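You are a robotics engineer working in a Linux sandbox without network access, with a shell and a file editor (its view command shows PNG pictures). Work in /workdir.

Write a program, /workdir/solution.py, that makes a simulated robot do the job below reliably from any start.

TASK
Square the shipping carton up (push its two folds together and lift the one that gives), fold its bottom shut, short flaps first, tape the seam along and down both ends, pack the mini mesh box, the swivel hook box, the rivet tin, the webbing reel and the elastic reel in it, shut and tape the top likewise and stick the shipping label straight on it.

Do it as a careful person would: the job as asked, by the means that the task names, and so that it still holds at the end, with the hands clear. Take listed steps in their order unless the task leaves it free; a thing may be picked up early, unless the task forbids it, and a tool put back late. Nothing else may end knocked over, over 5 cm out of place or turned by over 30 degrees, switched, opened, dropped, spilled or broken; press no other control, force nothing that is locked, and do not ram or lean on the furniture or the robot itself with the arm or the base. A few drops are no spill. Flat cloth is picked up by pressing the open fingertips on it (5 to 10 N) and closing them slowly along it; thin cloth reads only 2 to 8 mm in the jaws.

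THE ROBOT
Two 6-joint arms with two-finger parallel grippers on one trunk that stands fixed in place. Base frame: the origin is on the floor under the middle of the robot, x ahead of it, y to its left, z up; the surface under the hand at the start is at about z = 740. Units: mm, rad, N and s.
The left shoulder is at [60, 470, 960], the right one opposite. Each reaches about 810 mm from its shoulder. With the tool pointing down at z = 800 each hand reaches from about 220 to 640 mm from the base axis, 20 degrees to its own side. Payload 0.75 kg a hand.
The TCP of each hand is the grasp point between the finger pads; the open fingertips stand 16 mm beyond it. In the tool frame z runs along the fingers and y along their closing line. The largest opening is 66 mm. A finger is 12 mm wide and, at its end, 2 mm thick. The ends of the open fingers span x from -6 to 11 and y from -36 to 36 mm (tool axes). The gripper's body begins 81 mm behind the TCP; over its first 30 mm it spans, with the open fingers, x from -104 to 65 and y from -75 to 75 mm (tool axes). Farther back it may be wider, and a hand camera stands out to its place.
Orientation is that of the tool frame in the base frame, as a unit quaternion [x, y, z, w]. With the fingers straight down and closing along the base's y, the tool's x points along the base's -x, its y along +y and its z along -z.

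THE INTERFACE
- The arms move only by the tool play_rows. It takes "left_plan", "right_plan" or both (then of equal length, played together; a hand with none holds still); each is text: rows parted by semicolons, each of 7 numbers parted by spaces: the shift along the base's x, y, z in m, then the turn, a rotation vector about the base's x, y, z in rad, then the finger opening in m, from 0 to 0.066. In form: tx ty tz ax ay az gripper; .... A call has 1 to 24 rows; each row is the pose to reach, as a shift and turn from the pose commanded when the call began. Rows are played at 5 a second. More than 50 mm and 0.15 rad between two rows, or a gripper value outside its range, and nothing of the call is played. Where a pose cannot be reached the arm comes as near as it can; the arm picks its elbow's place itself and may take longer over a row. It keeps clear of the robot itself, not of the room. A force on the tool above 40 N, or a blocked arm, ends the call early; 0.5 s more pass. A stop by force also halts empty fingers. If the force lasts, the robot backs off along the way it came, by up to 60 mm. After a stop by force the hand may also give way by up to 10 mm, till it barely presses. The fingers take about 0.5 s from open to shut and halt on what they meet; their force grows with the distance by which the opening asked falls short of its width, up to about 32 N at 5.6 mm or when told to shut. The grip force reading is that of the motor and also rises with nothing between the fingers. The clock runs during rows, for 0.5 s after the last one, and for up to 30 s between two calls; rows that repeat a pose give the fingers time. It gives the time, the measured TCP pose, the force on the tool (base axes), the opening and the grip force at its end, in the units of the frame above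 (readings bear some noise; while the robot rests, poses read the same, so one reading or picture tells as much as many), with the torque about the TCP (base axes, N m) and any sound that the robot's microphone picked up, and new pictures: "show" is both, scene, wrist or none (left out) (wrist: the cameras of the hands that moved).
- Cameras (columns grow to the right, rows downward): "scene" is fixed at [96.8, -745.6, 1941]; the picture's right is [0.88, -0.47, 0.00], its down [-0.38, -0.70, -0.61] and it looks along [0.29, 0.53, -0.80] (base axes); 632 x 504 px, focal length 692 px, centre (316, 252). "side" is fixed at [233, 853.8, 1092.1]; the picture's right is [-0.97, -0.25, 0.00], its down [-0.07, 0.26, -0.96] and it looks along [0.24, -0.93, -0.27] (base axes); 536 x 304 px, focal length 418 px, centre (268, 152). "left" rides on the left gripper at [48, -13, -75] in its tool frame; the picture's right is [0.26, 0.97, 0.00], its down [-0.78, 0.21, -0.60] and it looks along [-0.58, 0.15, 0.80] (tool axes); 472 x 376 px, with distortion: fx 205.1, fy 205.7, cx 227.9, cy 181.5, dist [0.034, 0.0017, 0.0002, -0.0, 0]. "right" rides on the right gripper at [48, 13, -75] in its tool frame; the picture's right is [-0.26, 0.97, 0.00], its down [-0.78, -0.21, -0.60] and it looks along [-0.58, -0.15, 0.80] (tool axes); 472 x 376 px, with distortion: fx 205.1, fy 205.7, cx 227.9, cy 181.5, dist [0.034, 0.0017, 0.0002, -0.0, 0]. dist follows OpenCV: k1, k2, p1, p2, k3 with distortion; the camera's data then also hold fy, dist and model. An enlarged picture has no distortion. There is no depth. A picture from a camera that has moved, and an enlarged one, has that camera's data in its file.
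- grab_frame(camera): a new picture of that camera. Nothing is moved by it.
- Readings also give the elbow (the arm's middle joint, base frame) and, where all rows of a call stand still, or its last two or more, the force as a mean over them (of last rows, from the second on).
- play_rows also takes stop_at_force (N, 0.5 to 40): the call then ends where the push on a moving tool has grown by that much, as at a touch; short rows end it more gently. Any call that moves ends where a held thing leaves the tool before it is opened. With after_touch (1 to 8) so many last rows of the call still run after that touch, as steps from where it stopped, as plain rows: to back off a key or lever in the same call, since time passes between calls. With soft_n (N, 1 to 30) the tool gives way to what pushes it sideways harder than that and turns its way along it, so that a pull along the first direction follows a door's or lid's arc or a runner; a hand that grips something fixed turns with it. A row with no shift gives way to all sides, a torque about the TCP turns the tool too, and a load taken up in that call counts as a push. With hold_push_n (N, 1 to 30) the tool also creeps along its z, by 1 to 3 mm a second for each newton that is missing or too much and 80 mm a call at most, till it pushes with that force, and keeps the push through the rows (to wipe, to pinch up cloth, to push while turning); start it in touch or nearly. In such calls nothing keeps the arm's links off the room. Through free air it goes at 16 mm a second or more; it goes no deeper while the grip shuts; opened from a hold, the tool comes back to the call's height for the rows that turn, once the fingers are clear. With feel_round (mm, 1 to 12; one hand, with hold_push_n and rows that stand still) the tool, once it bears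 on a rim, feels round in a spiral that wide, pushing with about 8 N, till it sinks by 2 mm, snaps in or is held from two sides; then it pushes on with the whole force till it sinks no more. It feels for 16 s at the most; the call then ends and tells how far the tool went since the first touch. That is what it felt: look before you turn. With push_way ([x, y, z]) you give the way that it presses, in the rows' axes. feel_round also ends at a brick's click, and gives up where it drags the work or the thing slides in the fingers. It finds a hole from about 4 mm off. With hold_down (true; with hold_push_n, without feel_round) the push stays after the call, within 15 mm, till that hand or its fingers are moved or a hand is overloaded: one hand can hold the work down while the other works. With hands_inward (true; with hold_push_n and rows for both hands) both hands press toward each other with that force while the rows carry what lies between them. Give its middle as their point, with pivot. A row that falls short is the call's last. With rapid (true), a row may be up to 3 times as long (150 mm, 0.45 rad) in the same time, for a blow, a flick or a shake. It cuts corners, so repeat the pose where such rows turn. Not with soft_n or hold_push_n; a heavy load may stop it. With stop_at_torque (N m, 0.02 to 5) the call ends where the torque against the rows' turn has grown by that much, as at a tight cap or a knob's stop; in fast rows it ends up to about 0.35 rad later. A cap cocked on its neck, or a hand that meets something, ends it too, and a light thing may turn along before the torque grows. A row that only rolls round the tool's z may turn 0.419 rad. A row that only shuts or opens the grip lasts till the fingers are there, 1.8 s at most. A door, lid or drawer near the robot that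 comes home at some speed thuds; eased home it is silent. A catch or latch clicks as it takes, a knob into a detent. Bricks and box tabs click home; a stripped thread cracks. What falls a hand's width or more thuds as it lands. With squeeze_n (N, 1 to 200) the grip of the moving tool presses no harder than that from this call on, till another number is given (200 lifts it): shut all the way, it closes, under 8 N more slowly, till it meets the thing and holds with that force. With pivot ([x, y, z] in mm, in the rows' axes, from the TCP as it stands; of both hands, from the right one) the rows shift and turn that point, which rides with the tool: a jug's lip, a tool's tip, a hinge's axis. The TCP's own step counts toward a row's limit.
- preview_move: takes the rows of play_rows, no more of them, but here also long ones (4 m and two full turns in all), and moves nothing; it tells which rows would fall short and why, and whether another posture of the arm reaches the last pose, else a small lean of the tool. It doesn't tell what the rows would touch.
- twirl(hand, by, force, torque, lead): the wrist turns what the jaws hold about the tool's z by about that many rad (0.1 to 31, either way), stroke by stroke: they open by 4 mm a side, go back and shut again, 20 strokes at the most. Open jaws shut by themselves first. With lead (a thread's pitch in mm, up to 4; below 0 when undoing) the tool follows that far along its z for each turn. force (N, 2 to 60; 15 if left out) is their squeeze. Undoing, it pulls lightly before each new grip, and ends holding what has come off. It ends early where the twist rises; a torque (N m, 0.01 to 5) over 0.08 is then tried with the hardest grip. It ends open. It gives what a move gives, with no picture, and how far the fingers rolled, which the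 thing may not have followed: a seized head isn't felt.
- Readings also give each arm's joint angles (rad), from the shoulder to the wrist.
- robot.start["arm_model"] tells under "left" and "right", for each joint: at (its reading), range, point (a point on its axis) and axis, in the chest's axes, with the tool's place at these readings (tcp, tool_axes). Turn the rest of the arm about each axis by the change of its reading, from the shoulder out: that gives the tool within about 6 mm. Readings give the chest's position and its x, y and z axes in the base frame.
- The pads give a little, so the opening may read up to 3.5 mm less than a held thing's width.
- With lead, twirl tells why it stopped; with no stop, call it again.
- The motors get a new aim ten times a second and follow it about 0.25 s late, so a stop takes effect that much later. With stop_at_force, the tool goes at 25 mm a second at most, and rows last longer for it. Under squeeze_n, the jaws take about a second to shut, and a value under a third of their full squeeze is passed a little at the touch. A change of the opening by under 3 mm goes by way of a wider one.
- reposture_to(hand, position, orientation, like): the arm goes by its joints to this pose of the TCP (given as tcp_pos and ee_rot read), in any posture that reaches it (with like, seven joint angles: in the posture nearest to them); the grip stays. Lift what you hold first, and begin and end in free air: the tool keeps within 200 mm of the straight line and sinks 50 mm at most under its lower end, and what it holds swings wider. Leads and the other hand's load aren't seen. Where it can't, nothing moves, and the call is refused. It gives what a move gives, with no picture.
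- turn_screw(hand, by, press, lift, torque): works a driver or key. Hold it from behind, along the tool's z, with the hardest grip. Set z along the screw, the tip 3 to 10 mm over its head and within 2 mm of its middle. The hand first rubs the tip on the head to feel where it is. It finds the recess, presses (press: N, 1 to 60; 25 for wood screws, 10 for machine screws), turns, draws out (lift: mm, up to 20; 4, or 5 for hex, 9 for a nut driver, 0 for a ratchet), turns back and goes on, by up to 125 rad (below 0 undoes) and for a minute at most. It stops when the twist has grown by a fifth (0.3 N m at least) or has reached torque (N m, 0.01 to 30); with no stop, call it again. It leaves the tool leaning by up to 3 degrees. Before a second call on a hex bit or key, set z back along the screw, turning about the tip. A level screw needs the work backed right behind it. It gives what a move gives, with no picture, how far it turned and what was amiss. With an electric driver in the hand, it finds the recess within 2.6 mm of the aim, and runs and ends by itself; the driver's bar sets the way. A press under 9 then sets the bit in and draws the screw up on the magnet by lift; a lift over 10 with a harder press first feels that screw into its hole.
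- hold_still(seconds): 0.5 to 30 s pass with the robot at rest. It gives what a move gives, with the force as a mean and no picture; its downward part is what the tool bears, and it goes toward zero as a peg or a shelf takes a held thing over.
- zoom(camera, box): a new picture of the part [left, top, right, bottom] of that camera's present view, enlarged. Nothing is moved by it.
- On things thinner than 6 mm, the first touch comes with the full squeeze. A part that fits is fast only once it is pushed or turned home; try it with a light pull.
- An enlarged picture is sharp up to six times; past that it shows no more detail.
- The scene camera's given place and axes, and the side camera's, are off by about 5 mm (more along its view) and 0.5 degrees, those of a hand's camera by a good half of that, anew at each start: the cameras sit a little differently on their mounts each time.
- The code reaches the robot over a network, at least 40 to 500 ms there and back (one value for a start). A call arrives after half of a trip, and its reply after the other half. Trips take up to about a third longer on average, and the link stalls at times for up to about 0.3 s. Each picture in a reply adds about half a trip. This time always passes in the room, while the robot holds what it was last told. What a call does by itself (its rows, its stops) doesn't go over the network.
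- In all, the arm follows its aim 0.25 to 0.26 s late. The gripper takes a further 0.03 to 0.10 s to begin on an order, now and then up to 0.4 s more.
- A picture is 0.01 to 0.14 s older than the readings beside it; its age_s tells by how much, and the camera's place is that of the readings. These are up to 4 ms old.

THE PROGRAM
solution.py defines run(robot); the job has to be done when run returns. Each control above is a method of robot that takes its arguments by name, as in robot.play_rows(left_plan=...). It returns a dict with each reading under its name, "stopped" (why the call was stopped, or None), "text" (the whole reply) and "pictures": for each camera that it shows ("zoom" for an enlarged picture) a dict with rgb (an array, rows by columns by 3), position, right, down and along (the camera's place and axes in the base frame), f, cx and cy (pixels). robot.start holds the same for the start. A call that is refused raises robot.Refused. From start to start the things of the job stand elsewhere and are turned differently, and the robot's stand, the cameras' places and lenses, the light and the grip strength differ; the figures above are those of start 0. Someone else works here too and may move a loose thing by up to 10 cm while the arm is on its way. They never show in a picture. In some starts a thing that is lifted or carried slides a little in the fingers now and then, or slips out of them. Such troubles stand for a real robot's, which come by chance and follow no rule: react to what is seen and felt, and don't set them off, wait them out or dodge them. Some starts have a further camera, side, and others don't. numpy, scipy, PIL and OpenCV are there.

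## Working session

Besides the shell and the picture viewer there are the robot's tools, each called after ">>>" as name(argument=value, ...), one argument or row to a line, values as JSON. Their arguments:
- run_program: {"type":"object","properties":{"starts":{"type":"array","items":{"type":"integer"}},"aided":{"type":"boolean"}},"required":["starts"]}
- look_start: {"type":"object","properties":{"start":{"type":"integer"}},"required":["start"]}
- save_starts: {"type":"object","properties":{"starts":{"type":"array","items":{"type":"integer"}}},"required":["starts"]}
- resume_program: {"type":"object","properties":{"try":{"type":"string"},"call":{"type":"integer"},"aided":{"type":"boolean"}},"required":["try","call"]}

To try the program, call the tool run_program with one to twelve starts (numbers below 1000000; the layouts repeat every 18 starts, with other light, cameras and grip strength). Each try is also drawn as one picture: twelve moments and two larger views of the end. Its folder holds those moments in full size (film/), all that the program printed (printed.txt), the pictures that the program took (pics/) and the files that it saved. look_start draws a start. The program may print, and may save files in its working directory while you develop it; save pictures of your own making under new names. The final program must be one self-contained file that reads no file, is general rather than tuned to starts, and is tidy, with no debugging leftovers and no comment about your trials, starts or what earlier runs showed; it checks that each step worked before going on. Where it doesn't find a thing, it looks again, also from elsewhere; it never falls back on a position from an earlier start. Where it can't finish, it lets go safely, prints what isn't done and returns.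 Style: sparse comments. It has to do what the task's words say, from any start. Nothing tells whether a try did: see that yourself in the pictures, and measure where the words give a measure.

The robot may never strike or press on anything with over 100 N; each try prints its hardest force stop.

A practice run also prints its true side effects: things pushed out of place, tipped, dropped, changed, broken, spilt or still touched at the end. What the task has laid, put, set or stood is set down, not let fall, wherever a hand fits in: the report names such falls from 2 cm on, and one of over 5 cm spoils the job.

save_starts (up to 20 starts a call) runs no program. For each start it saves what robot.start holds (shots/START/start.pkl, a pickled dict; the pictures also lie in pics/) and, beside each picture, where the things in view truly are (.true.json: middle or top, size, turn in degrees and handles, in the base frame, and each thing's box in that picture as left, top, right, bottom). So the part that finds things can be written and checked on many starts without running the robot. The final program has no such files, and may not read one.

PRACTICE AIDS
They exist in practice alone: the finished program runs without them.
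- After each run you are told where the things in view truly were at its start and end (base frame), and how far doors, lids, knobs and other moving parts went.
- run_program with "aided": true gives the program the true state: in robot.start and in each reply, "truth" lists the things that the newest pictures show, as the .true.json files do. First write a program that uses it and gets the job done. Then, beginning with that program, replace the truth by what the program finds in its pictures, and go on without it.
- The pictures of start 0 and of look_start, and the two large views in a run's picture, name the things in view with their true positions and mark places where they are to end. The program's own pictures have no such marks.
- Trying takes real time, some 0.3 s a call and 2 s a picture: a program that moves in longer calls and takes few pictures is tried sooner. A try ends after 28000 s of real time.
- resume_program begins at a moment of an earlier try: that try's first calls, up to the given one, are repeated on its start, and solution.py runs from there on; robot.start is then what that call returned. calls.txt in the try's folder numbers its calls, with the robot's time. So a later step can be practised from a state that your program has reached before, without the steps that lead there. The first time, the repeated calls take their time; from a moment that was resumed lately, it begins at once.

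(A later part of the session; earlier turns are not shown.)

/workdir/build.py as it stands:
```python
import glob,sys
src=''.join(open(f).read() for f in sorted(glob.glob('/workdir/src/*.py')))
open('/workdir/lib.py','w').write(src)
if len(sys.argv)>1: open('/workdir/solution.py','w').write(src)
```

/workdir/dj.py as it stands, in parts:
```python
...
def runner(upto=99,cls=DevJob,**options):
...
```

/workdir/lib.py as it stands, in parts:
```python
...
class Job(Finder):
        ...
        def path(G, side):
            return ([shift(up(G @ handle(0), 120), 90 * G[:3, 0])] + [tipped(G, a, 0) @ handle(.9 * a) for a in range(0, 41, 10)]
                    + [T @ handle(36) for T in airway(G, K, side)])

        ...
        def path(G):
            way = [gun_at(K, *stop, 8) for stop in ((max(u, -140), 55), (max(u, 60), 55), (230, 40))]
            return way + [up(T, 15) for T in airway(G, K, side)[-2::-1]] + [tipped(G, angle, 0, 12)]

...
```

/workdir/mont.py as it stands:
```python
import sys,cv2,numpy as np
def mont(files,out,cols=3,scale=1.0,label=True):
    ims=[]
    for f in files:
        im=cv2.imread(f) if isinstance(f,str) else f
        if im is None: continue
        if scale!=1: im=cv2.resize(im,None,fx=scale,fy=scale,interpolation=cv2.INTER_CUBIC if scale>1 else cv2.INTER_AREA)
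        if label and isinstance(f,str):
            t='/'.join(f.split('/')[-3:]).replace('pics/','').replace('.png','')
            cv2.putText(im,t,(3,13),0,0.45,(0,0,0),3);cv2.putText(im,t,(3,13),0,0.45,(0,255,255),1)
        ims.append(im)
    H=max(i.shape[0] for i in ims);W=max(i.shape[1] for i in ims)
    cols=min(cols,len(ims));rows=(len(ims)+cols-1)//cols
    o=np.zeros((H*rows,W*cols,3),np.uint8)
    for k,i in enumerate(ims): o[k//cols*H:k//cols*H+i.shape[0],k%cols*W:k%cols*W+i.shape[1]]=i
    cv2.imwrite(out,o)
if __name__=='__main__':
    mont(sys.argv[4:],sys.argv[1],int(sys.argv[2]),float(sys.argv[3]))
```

```bash
cd /workdir; d=runs/096_start108; ls $d $d/film; ls $d/pics/*.png | wc -l; awk '$2>200' $d/calls.txt | awk '{printf "%s:%s%s ", $1,$2,substr($4,1,1)}'; echo; ls $d/pics/*.png | sort -t/ -k4 -n | tail -16
```

```text
runs/096_start108:
calls.txt
film
film.png
pics
printed.txt
solution.py

runs/096_start108/film:
00_0s.png
01_26s.png
02_50s.png
03_75s.png
04_97s.png
05_121s.png
06_145s.png
07_184s.png
08_231s.png
09_291s.png
10_361s.png
11_444s.png
45
117:200.8p 118:204.6p 119:215.4h 120:219.2p 121:220.4p 122:225.2p 123:226.3p 124:226.6g 125:229.0p 126:230.9r 127:234.4p 128:239.7p 129:241.2p 130:242.2p 131:243.2p 132:244.4p 133:246.8p 134:248.6p 135:250.4p 136:252.2p 137:253.9p 138:255.5p 139:257.1p 140:258.6p 141:260.4p 142:261.8p 143:265.8p 144:267.7r 145:270.4p 146:271.6p 147:271.9g 148:275.6p 149:279.0p 150:280.1p 151:280.4g 152:291.1p 153:294.6p 154:296.0p 155:299.4p 156:302.6p 157:303.7p 158:304.9p 159:305.9p 160:307.0p 161:308.2p 162:310.5p 163:312.1p 164:313.7p 165:315.5p 166:317.0p 167:320.6p 168:324.2p 169:325.4p 170:325.7g 171:329.9p 172:331.1p 173:331.3g 174:336.5p 175:340.3p 176:341.8p 177:345.5p 178:346.6p 179:347.6p 180:348.8p 181:351.1p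 182:352.7p 183:354.3p 184:356.1p 185:357.6p 186:361.2p 187:364.6p 188:365.7p 189:366.0g 190:369.7p 191:370.9p 192:371.2g 193:382.6p 194:386.3p 195:387.7p 196:391.3p 197:392.5p 198:393.6p 199:394.8p 200:397.2p 201:398.8p 202:400.5p 203:402.2p 204:403.7p 205:407.4p 206:410.8p 207:412.0p 208:412.3g 209:416.2p 210:417.3p 211:417.6g 212:423.3p 213:427.8p 214:429.1p 215:430.5p 216:432.0p 217:437.0p 218:438.8p 219:440.0p 220:443.4p 
runs/096_start108/pics/109_right.png
runs/096_start108/pics/114_left.png
runs/096_start108/pics/115_right.png
runs/096_start108/pics/122_left.png
runs/096_start108/pics/123_right.png
runs/096_start108/pics/128_left.png
runs/096_start108/pics/129_right.png
runs/096_start108/pics/153_right.png
runs/096_start108/pics/180_left.png
runs/096_start108/pics/184_right.png
runs/096_start108/pics/206_left.png
runs/096_start108/pics/209_right.png
runs/096_start108/pics/227_left.png
runs/096_start108/pics/230_right.png
runs/096_start108/pics/248_left.png
runs/096_start108/pics/251_right.png
```

```bash
cd /workdir; d=runs/096_start108; python3 mont.py v/a.png 4 1 $d/pics/{153_right,180_left,184_right,206_left,209_right,227_left,230_right,248_left}.png $d/film/{08,09,10,11}*
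```

```text
(no output)
```

View /workdir/v/a.png

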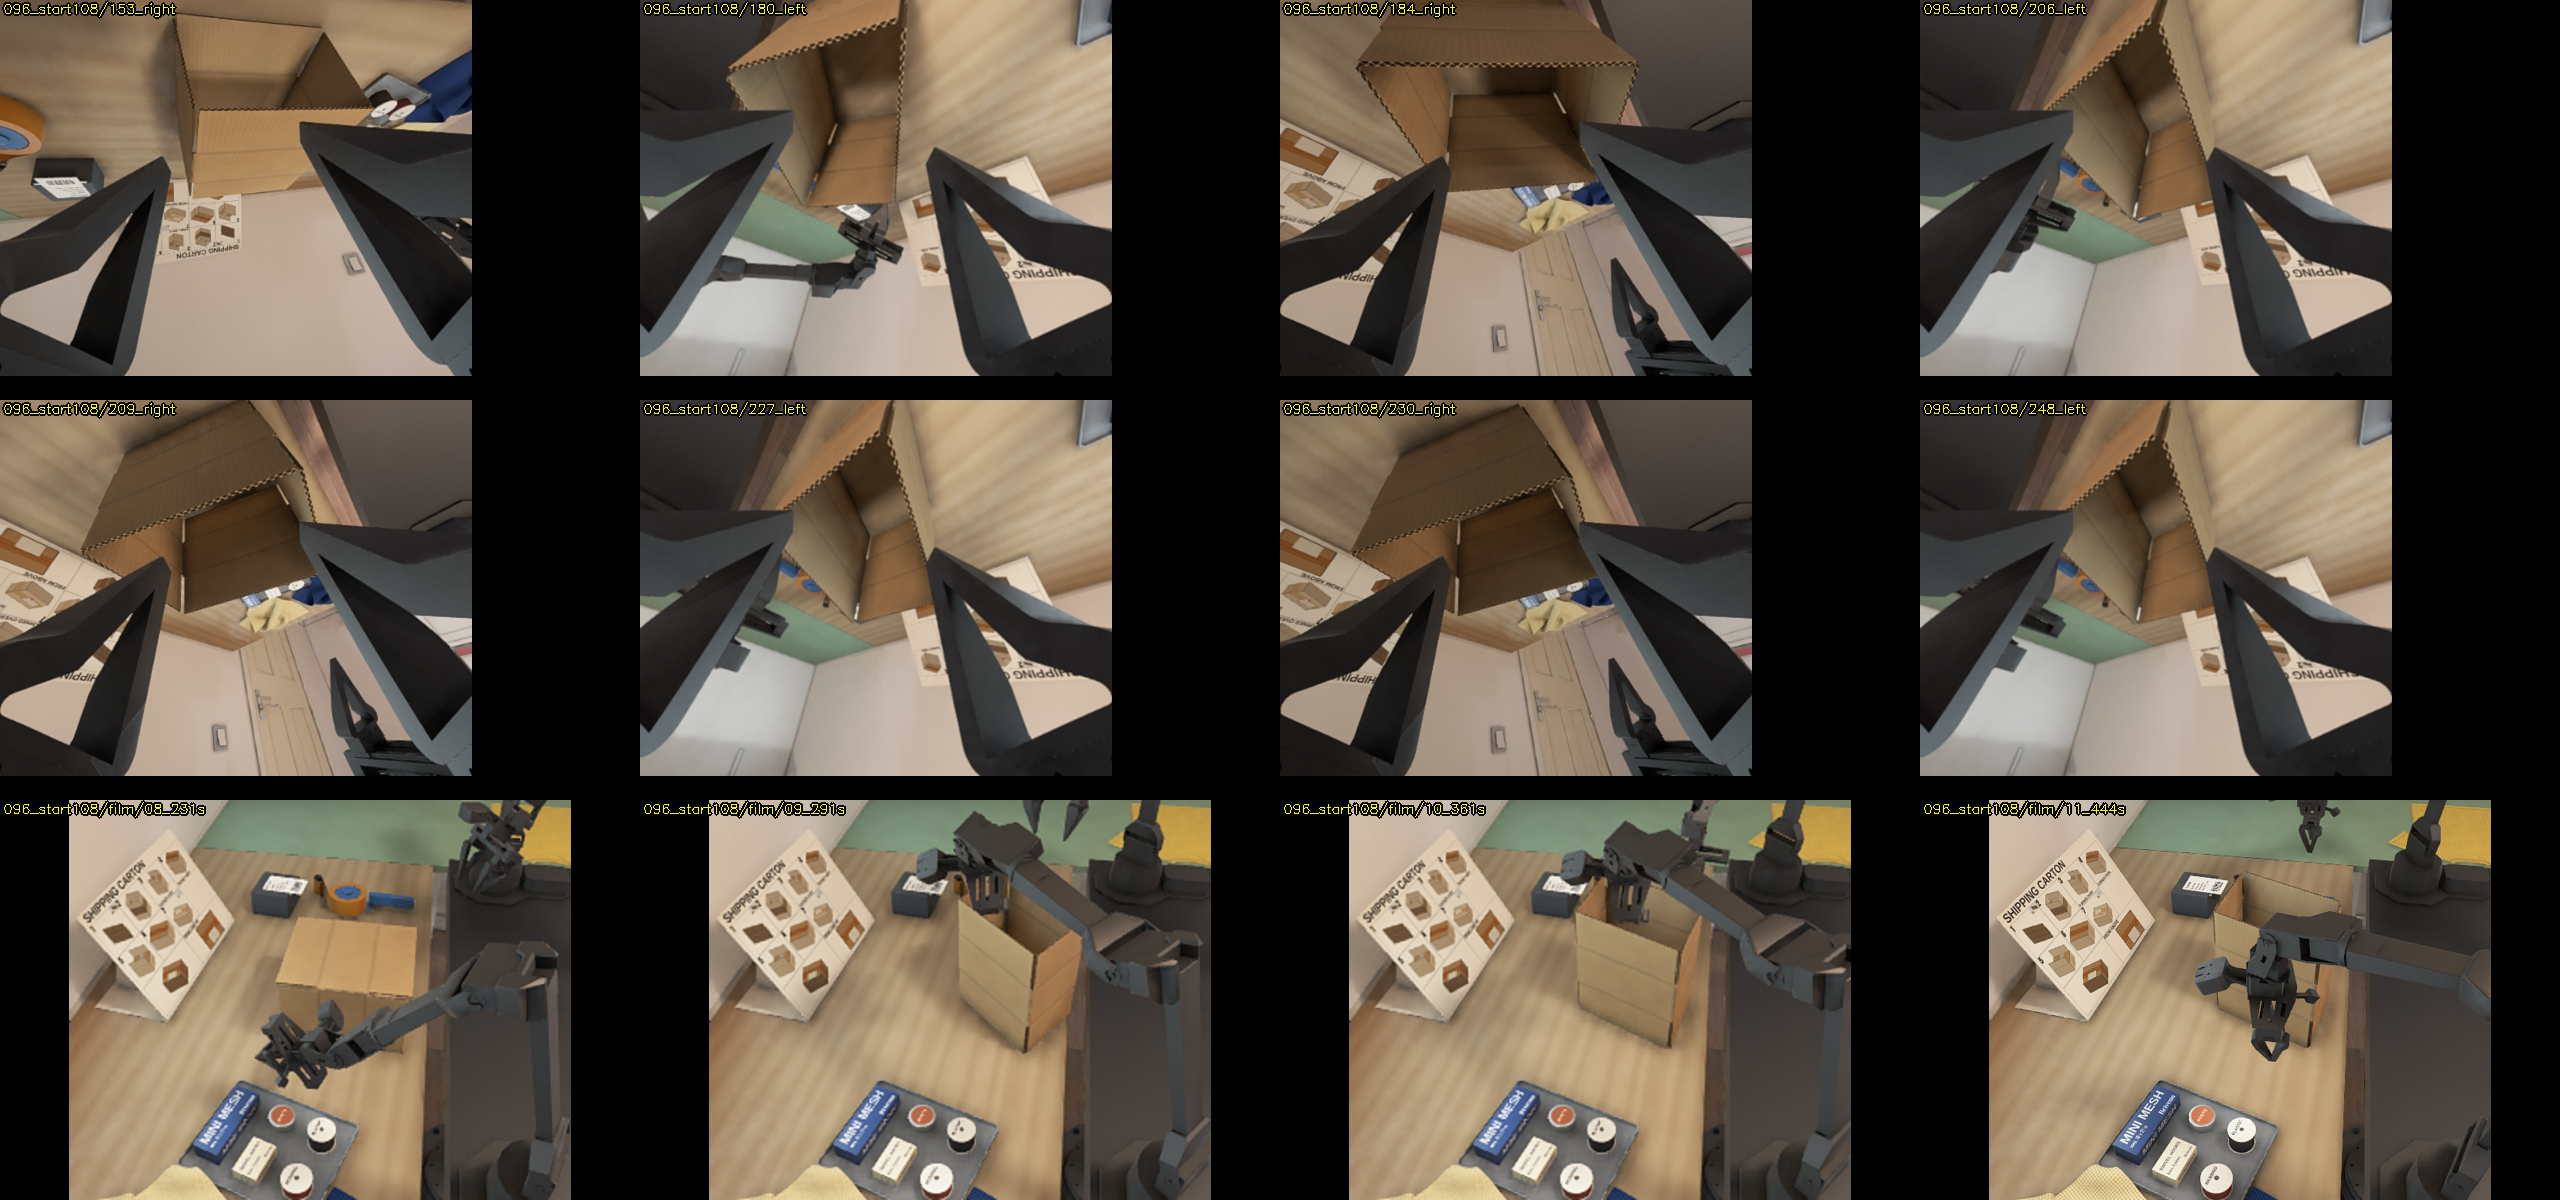

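```bash
cd /workdir; d=runs/096_start102; ls $d/pics/*.png | sort -t/ -k4 -n | tail -36 | xargs -n1 basename | tr '\n' ' '; ls $d/film; awk '$2>230' $d/calls.txt | awk '{printf "%s:%s%s ", $1,$2,substr($4,1,1)}' | cut -c1-1500; python3 mont.py v/a.png 5 .8 $(ls $d/pics/*.png | sort -t/ -k4 -n | tail -38 | head -15)
```

```text
223_right.png 256_left.png 260_right.png 277_left.png 280_right.png 298_left.png 301_right.png 320_left.png 323_right.png 360_left.png 363_right.png 366_right.png 369_right.png 387_left.png 391_right.png 409_left.png 412_right.png 431_left.png 434_right.png 459_left.png 462_right.png 480_left.png 483_right.png 500_left.png 503_right.png 520_left.png 523_right.png 555_left.png 558_right.png 574_left.png 577_right.png 594_left.png 597_right.png 614_left.png 617_right.png 621_right.png 00_0s.png
01_39s.png
02_87s.png
03_125s.png
04_189s.png
05_265s.png
06_417s.png
07_577s.png
08_711s.png
09_835s.png
10_1030s.png
11_1159s.png
128:232.9p 129:236.7p 130:238.0p 131:241.1p 132:242.1p 133:242.9p 134:243.8p 135:244.6p 136:245.6p 137:247.8p 138:249.5p 139:250.7p 140:252.4p 141:253.6p 142:257.1p 143:260.3p 144:261.4p 145:261.5g 146:265.2p 147:266.2p 148:266.4g 149:273.6p 150:277.5p 151:278.7p 152:283.0p 153:284.0p 154:284.8p 155:285.7p 156:286.7p 157:288.9p 158:290.6p 159:291.8p 160:293.4p 161:294.8p 162:298.2p 163:301.4p 164:302.4p 165:302.5g 166:306.4p 167:307.4p 168:307.6g 169:314.5p 170:317.9p 171:319.2p 172:324.2p 173:325.3p 174:326.1p 175:327.0p 176:328.1p 177:330.3p 178:331.9p 179:333.4p 180:335.0p 181:336.2p 182:339.7p 183:343.0p 184:344.0p 185:344.1g 186:348.2p 187:349.3p 188:349.4g 189:353.8p 190:357.8p 191:359.0p 192:361.0p 193:362.1p 194:362.9p 195:363.7p 196:364.6p 197:365.8p 198:368.1p 199:369.3p 200:371.6p 201:372.4p 202:373.6p 203:378.5p 204:379.6p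 205:380.6p 206:382.9p 207:384.1p 208:386.3p 209:387.4p 210:388.2p 211:389.1p 212:394.3p 213:404.9h 214:407.8p 215:409.4p 216:413.9p 217:415.0p 218:415.1g 219:417.4p 220:418.4p 221:418.5g 222:427.0p 223:430.8p 224:432.0p 225:435.5p 226:436.5p 227:437.3p 228:438.3p 229:440.6p 230:442.0p 231:443.1p 232:444.8p 233:446.0p 234:449.7p 235:453.1p 236:454.1p 237:454.2g 238:457.9p 239:459.0p 240:459.1g 241:465.8p 242:469.0p 243:470.4p 244:474.3p 245:475.3p 246:476.2p 247:477.2p 248:479.4p 249:481.1p 250:482.5p 251:484.2p 252:485.4p 253:488.9p 254:492.2p 255:493.3p 256:493.4g 257:497.1p 258:498.2p 259:498.3g 260:505.3p 261:509.1p 262:510.4p 263:514.6p 264:
```

View /workdir/v/a.png

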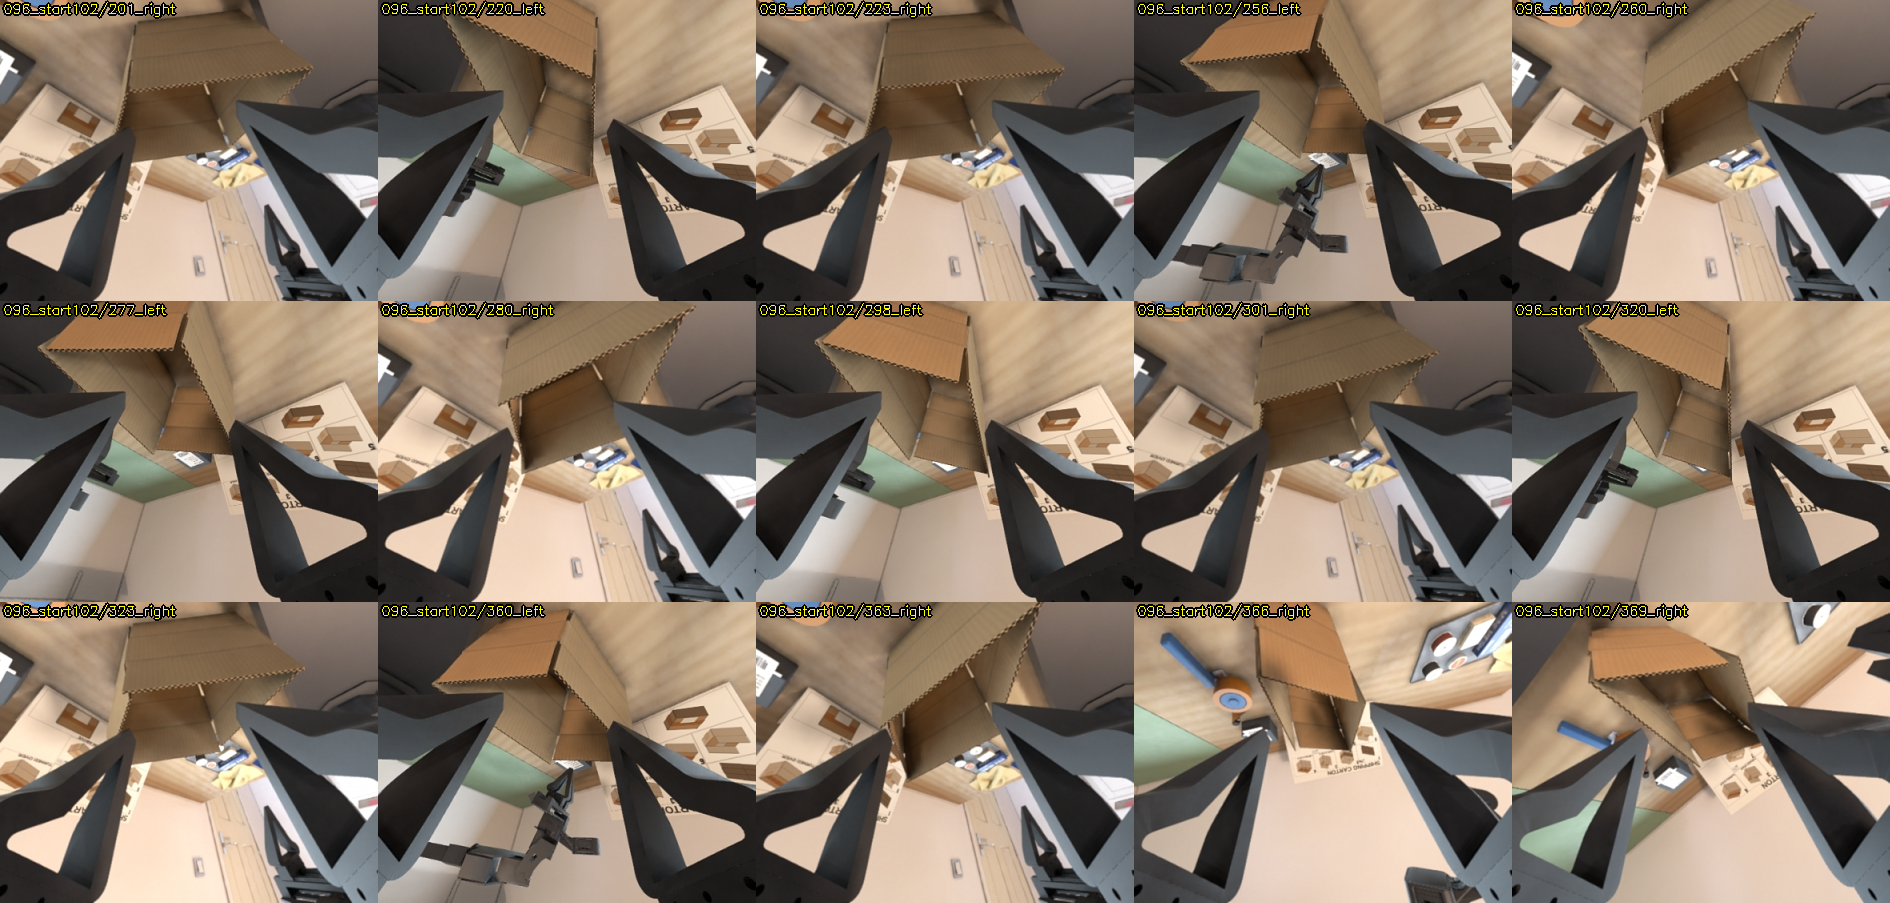

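```bash
cd /workdir; L(){ ls runs/096_start$1/pics/*.png | sort -t/ -k4 -n; }; L 113 | tail -30 | xargs -n1 basename | tr '\n' ' '; python3 mont.py v/a.png 5 .8 $(L 113 | tail -25 | head -20); python3 mont.py v/b.png 5 .8 $(L 107 | tail -5) $(L 106 | tail -5) runs/096_start107/film/{10,11}* runs/096_start106/film/{09,10,11}*; tail -32 runs/096_start106/calls.txt | awk '{printf "%s:%s%s ", $1,$2,substr($4,1,1)}'
```

```text
328_left.png 331_right.png 332_left.png 333_right.png 336_left.png 339_right.png 357_left.png 360_right.png 389_left.png 392_right.png 396_left.png 414_left.png 418_left.png 437_left.png 440_left.png 458_left.png 462_left.png 479_left.png 483_left.png 504_left.png 507_left.png 510_right.png 541_left.png 544_right.png 557_left.png 560_right.png 575_left.png 578_right.png 591_left.png 594_right.png 260:478.5p 261:480.1p 262:480.3g 263:481.8p 264:485.1p 265:486.3p 266:489.0p 267:492.0p 268:496.0p 269:499.1p 270:501.9p 271:504.0p 272:505.9p 273:507.5p 274:508.9p 275:512.0p 276:515.7p 277:519.1p 278:521.8p 279:523.8p 280:529.4p 281:532.2p 282:533.3p 283:537.1p 284:538.2p 285:538.3g 286:540.3p 287:541.3p 288:545.2p 289:546.4p 290:547.5p 291:549.8p 
```

View /workdir/v/a.png

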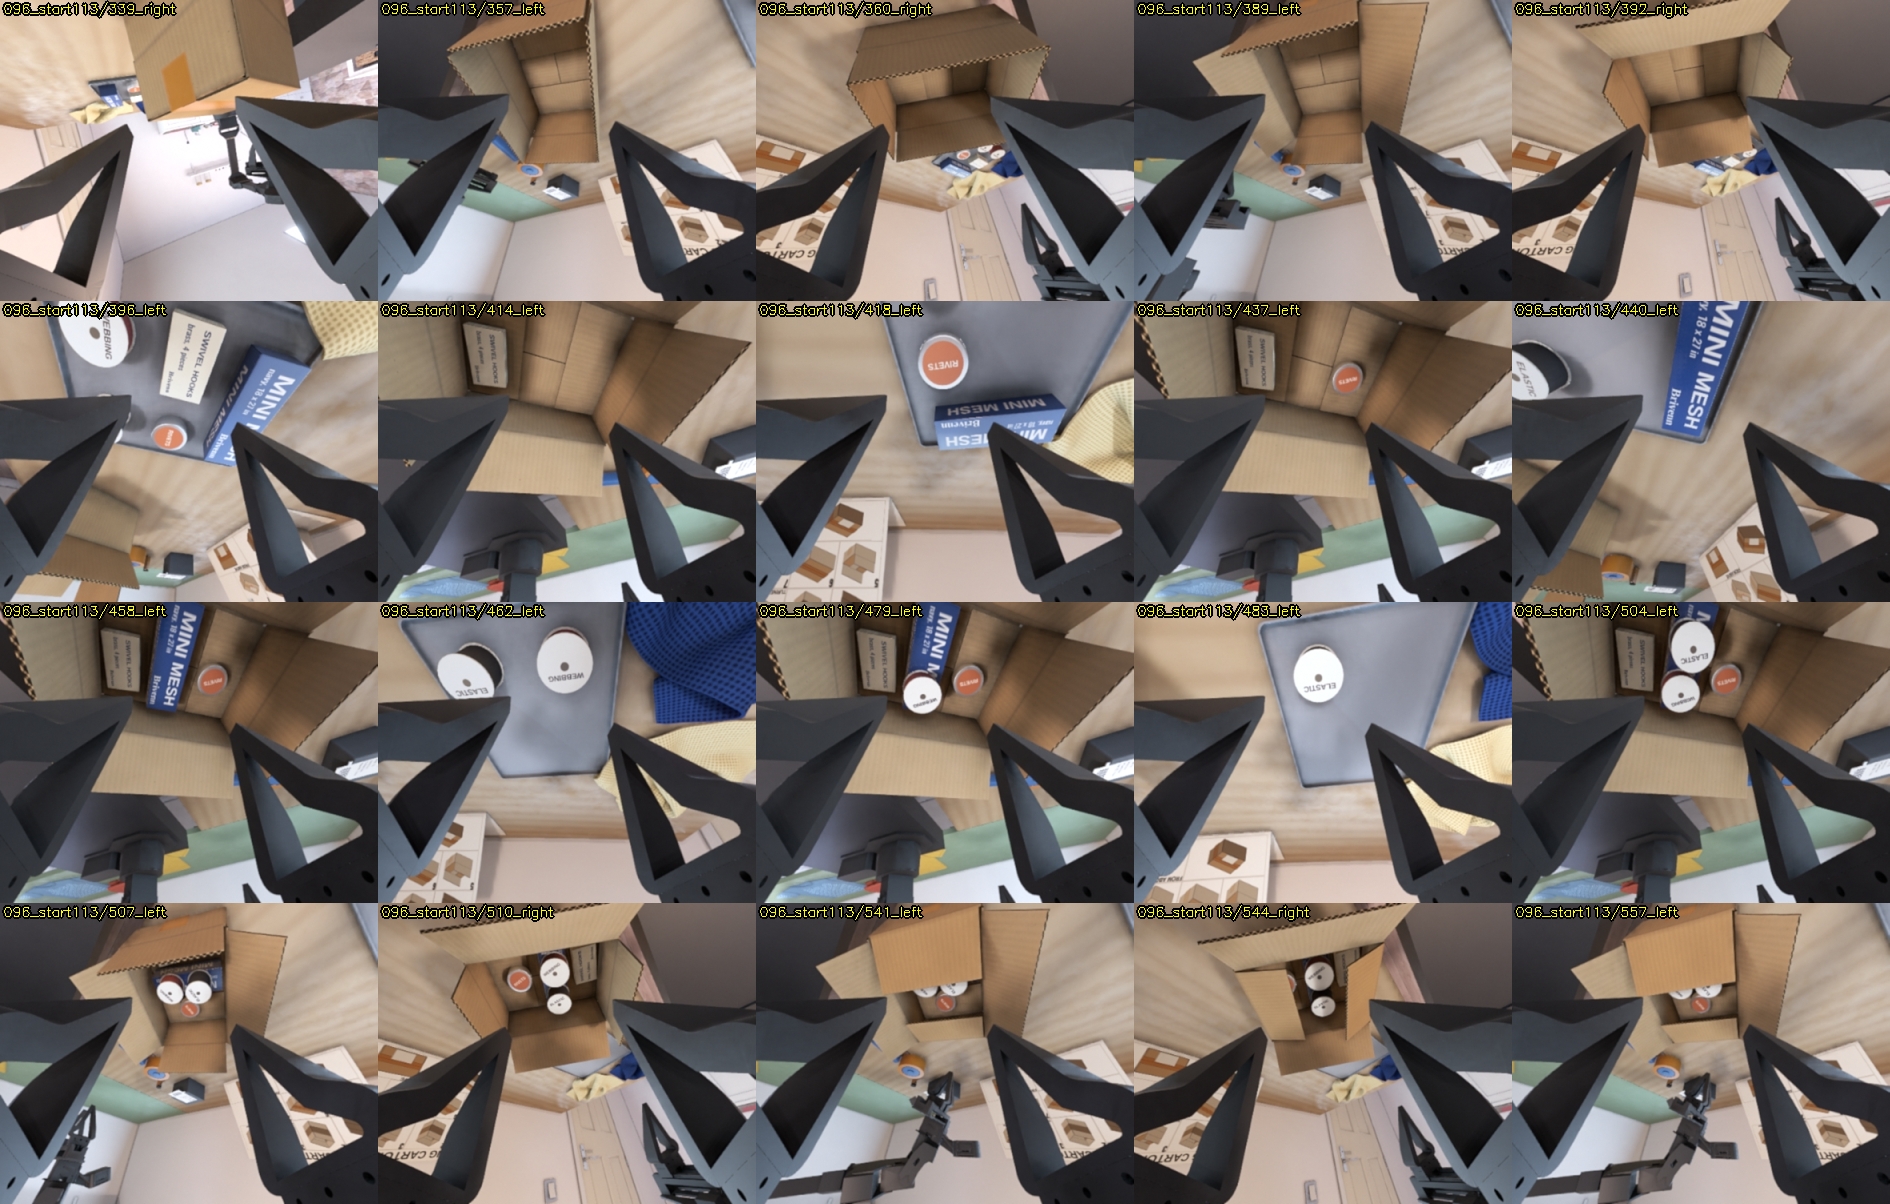

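View /workdir/v/b.png

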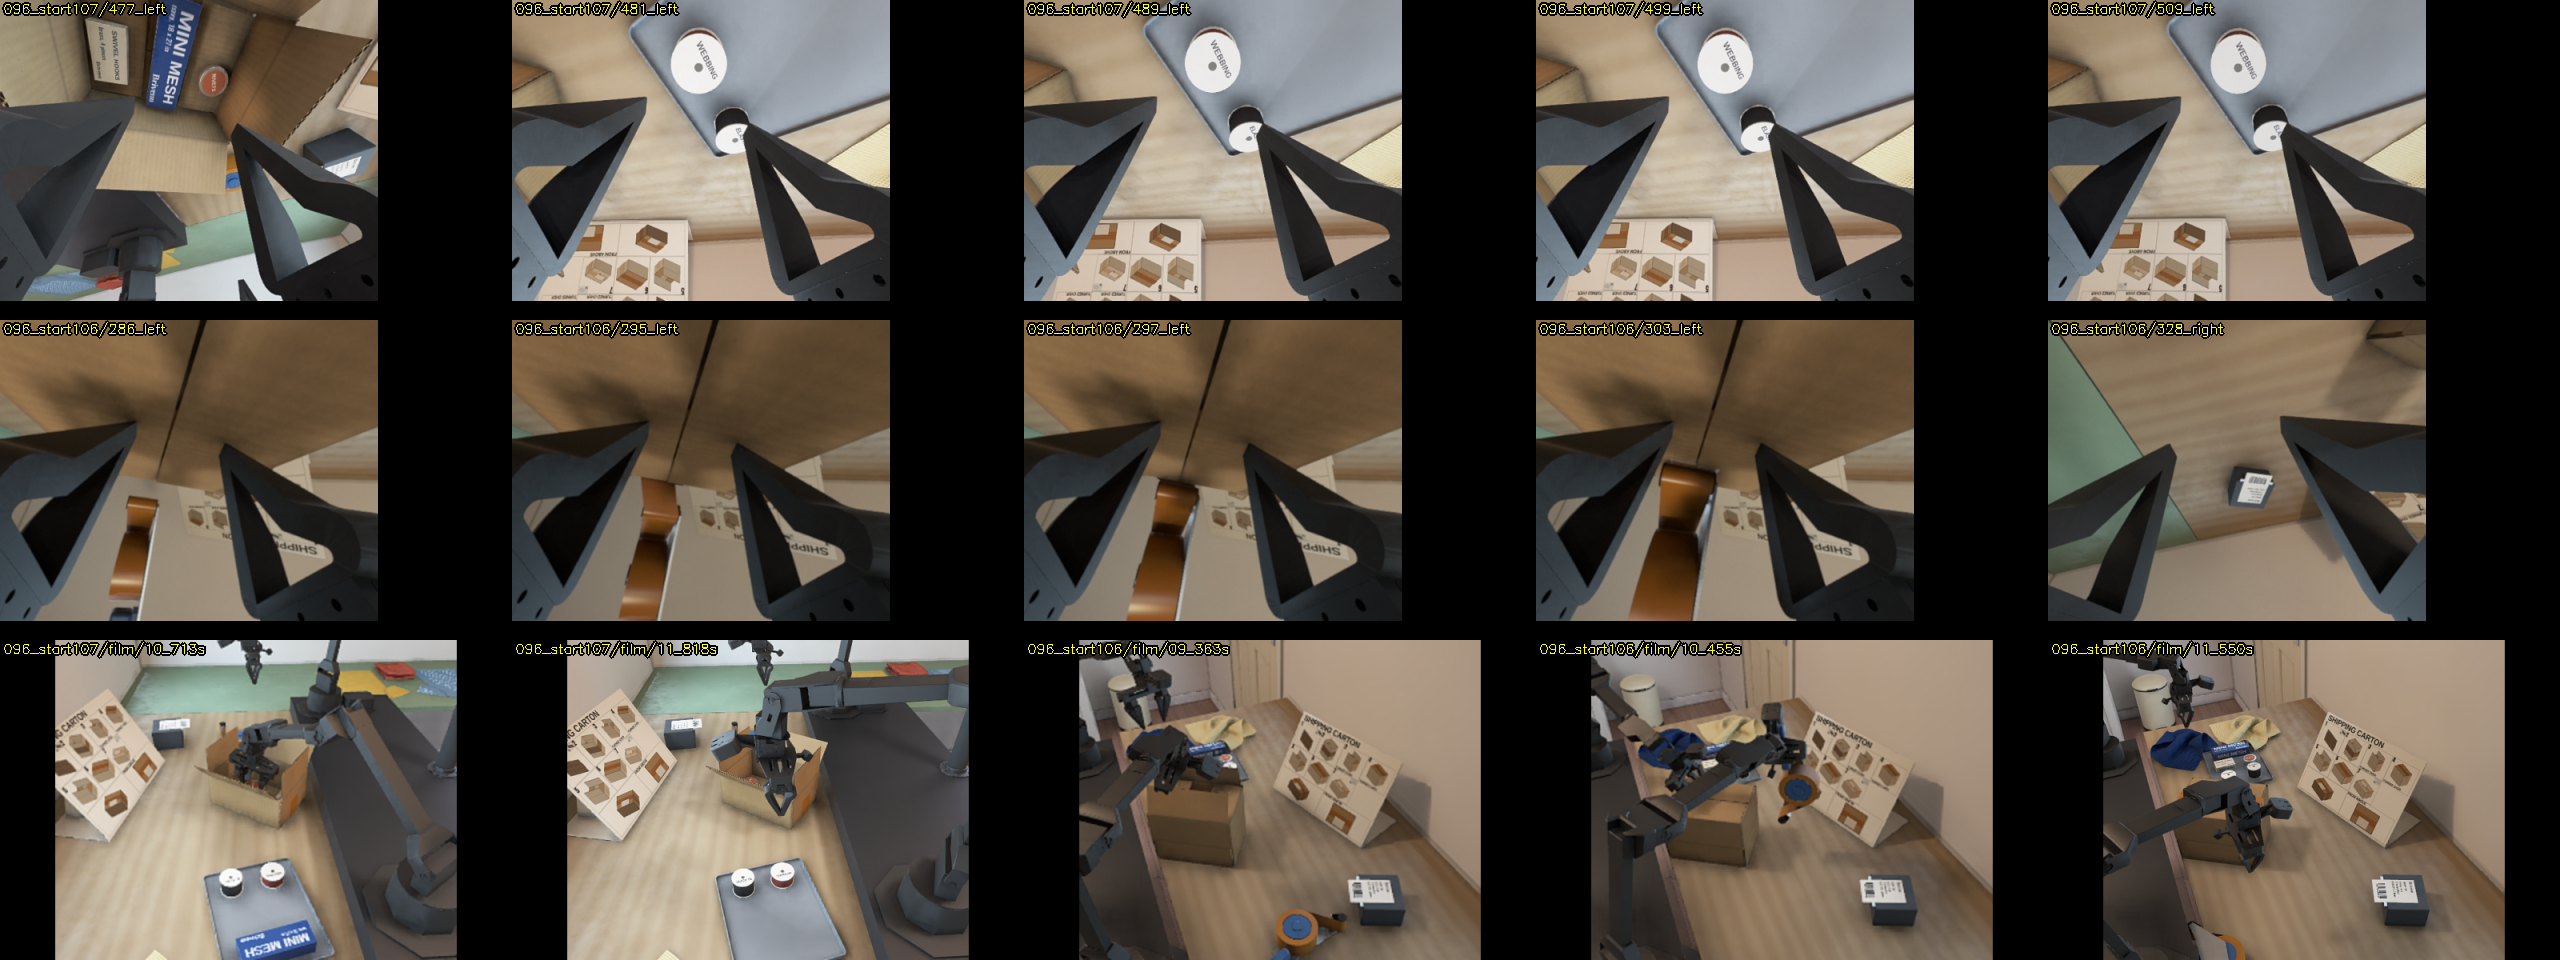

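```bash
cd /workdir; cat > solution.py <<'E'
import sys; sys.path.insert(0,'/workdir')
from dj import *
run=runner(11,CHEAT=(),GUNTRUTH=False,SNAP=('carry_carton','crack_short','fold_short','stow'))
E
cat dev.py | head -60
```

```text
import os,pickle,traceback
os.system('python3 /workdir/build.py') if not os.environ.get('NOBUILD') and os.getcwd()=='/workdir' else None
from lib import *
import lib
np.set_printoptions(precision=1,suppress=True,linewidth=200)
def log(*a): print(*a,file=open('log.txt','a'))
def cframe(c): return flat(*c['centre'][:2],rad(c['yaw']))
MOCK=[]
class Mixin:
    def devinit(s):
        s.watched=['carton'];s.T={};s.S={};s.up(s.robot.start)
        if s.robot.start['clock']>1:
            d=pickle.load(open('/workdir/resume.pkl','rb'));T=s.T;s.__dict__.update(d);s.T={**s.T,**T};log('resumed')
    def up(s,r):
        s.now={t['name'].replace('shipping carton ','').replace('shipping ',''):t for t in r.get('truth') or []};s.T.update(s.now)
    def snap(s,tag='',cams=('scene',)):
        seen={}
        for c in cams: s.up(s.robot.grab_frame(camera=c));seen.update(s.now)
        s.now=seen;o=f'[{tag}] t={s.last["clock"]} '
        for n,t in sorted(seen.items()):
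            if 'now' in t:
                if 'flap' not in n or abs(t['now'])>1.5: o+=''.join(w[0] for w in n.split()).upper()+f'={t["now"]:.0f} '
            elif n in s.watched: o+=f'{n}{np.array(t.get("centre",t.get("top"))).astype(int)}y{t.get("yaw")}t{t.get("tilt")} '
        log(o)
    def st(s,hs=('left','right'),ref=None):
        o=''
        for h in hs:
            T=s.tcp(h);C=(ref or s.goal)[h]
            o+=f'{h[0]} p{T[:3,3].round()} e{T[:3,3]-C[:3,3]} r{deg(apart(T,C)[1]):.1f} F{np.array(s.last[h+"_wrist_force"]).round()} g{s.width(h)} | '
        log('   ',o)
    def mark(s,tag):
        s.last=s.robot.hold_still(seconds=0.5);s.qq={h:s.q(h) for h in SIDE}
        pickle.dump({k:v for k,v in s.__dict__.items() if k not in('robot','last')},open(f'mark_{tag}.pkl','wb'));log('MARK',tag,'t',s.last['clock'],'call',s.robot._n-1)
    def play(s,*a,**k):
        ok=super().play(*a,**k)
        if not ok: log('STOP',s.last['clock'],str(s.last['stopped'])[:100],*[(s.tcp(h)[:3,3].round(),s.q(h).round(2).tolist()) for h in a[1]])
        elif any(apart(s.tcp(h),s.cmd[h])[1]>.12 for h in a[1]) or 'short' in s.last.get('text','')[:400]: log('OFF',s.last['clock'],[round(deg(apart(s.tcp(h),s.cmd[h])[1])) for h in a[1]],'short' in s.last.get('text','')[:400])
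        return ok
    def zoomat(b,h,p,r):
        if h in SIDE or h not in b.S: b.S[h]=b.robot.grab_frame(camera=h)['pictures'][h]
        c=b.S[h];d=np.array(p)-c['position'];z=d@c['along'];u=c['cx']+c['f']*(d@c['right'])/z;v=c['cy']+c['f']*(d@c['down'])/z
        k=c['f']*r/z;H,W=c['rgb'].shape[:2]
        try: r=b.robot.zoom(camera=h,box=[int(x) for x in np.clip([u-k*1.25,v-k,u+k*1.25,v+k],0,[W,H,W,H])]);b.up(r);return r['pictures']['zoom']
        except b.robot.Refused as e: log('zoom refused',e)
class Dev(Mixin,Arms):
    def __init__(s,robot): super().__init__(robot);s.devinit()
def guard(f):
    def run(robot):
        try: f(robot)
        except Exception: log(traceback.format_exc()[-900:])
    return run
def gun_truth(g,R0):
    d=unit(np.array(g['centre'])-g['handles'][0]);e=unit([93,17,0])
    f=lambda r:np.r_[(rot(r)@R0)@e-d,np.arccos((rot(r)@R0)[2,2])-np.radians(g['tilt']),0.05*r]
    R=rot(least_squares(f,np.zeros(3)).x)@R0
    return pose(np.array(g['centre'])+R@[141.5,-50.5,0],R)
```

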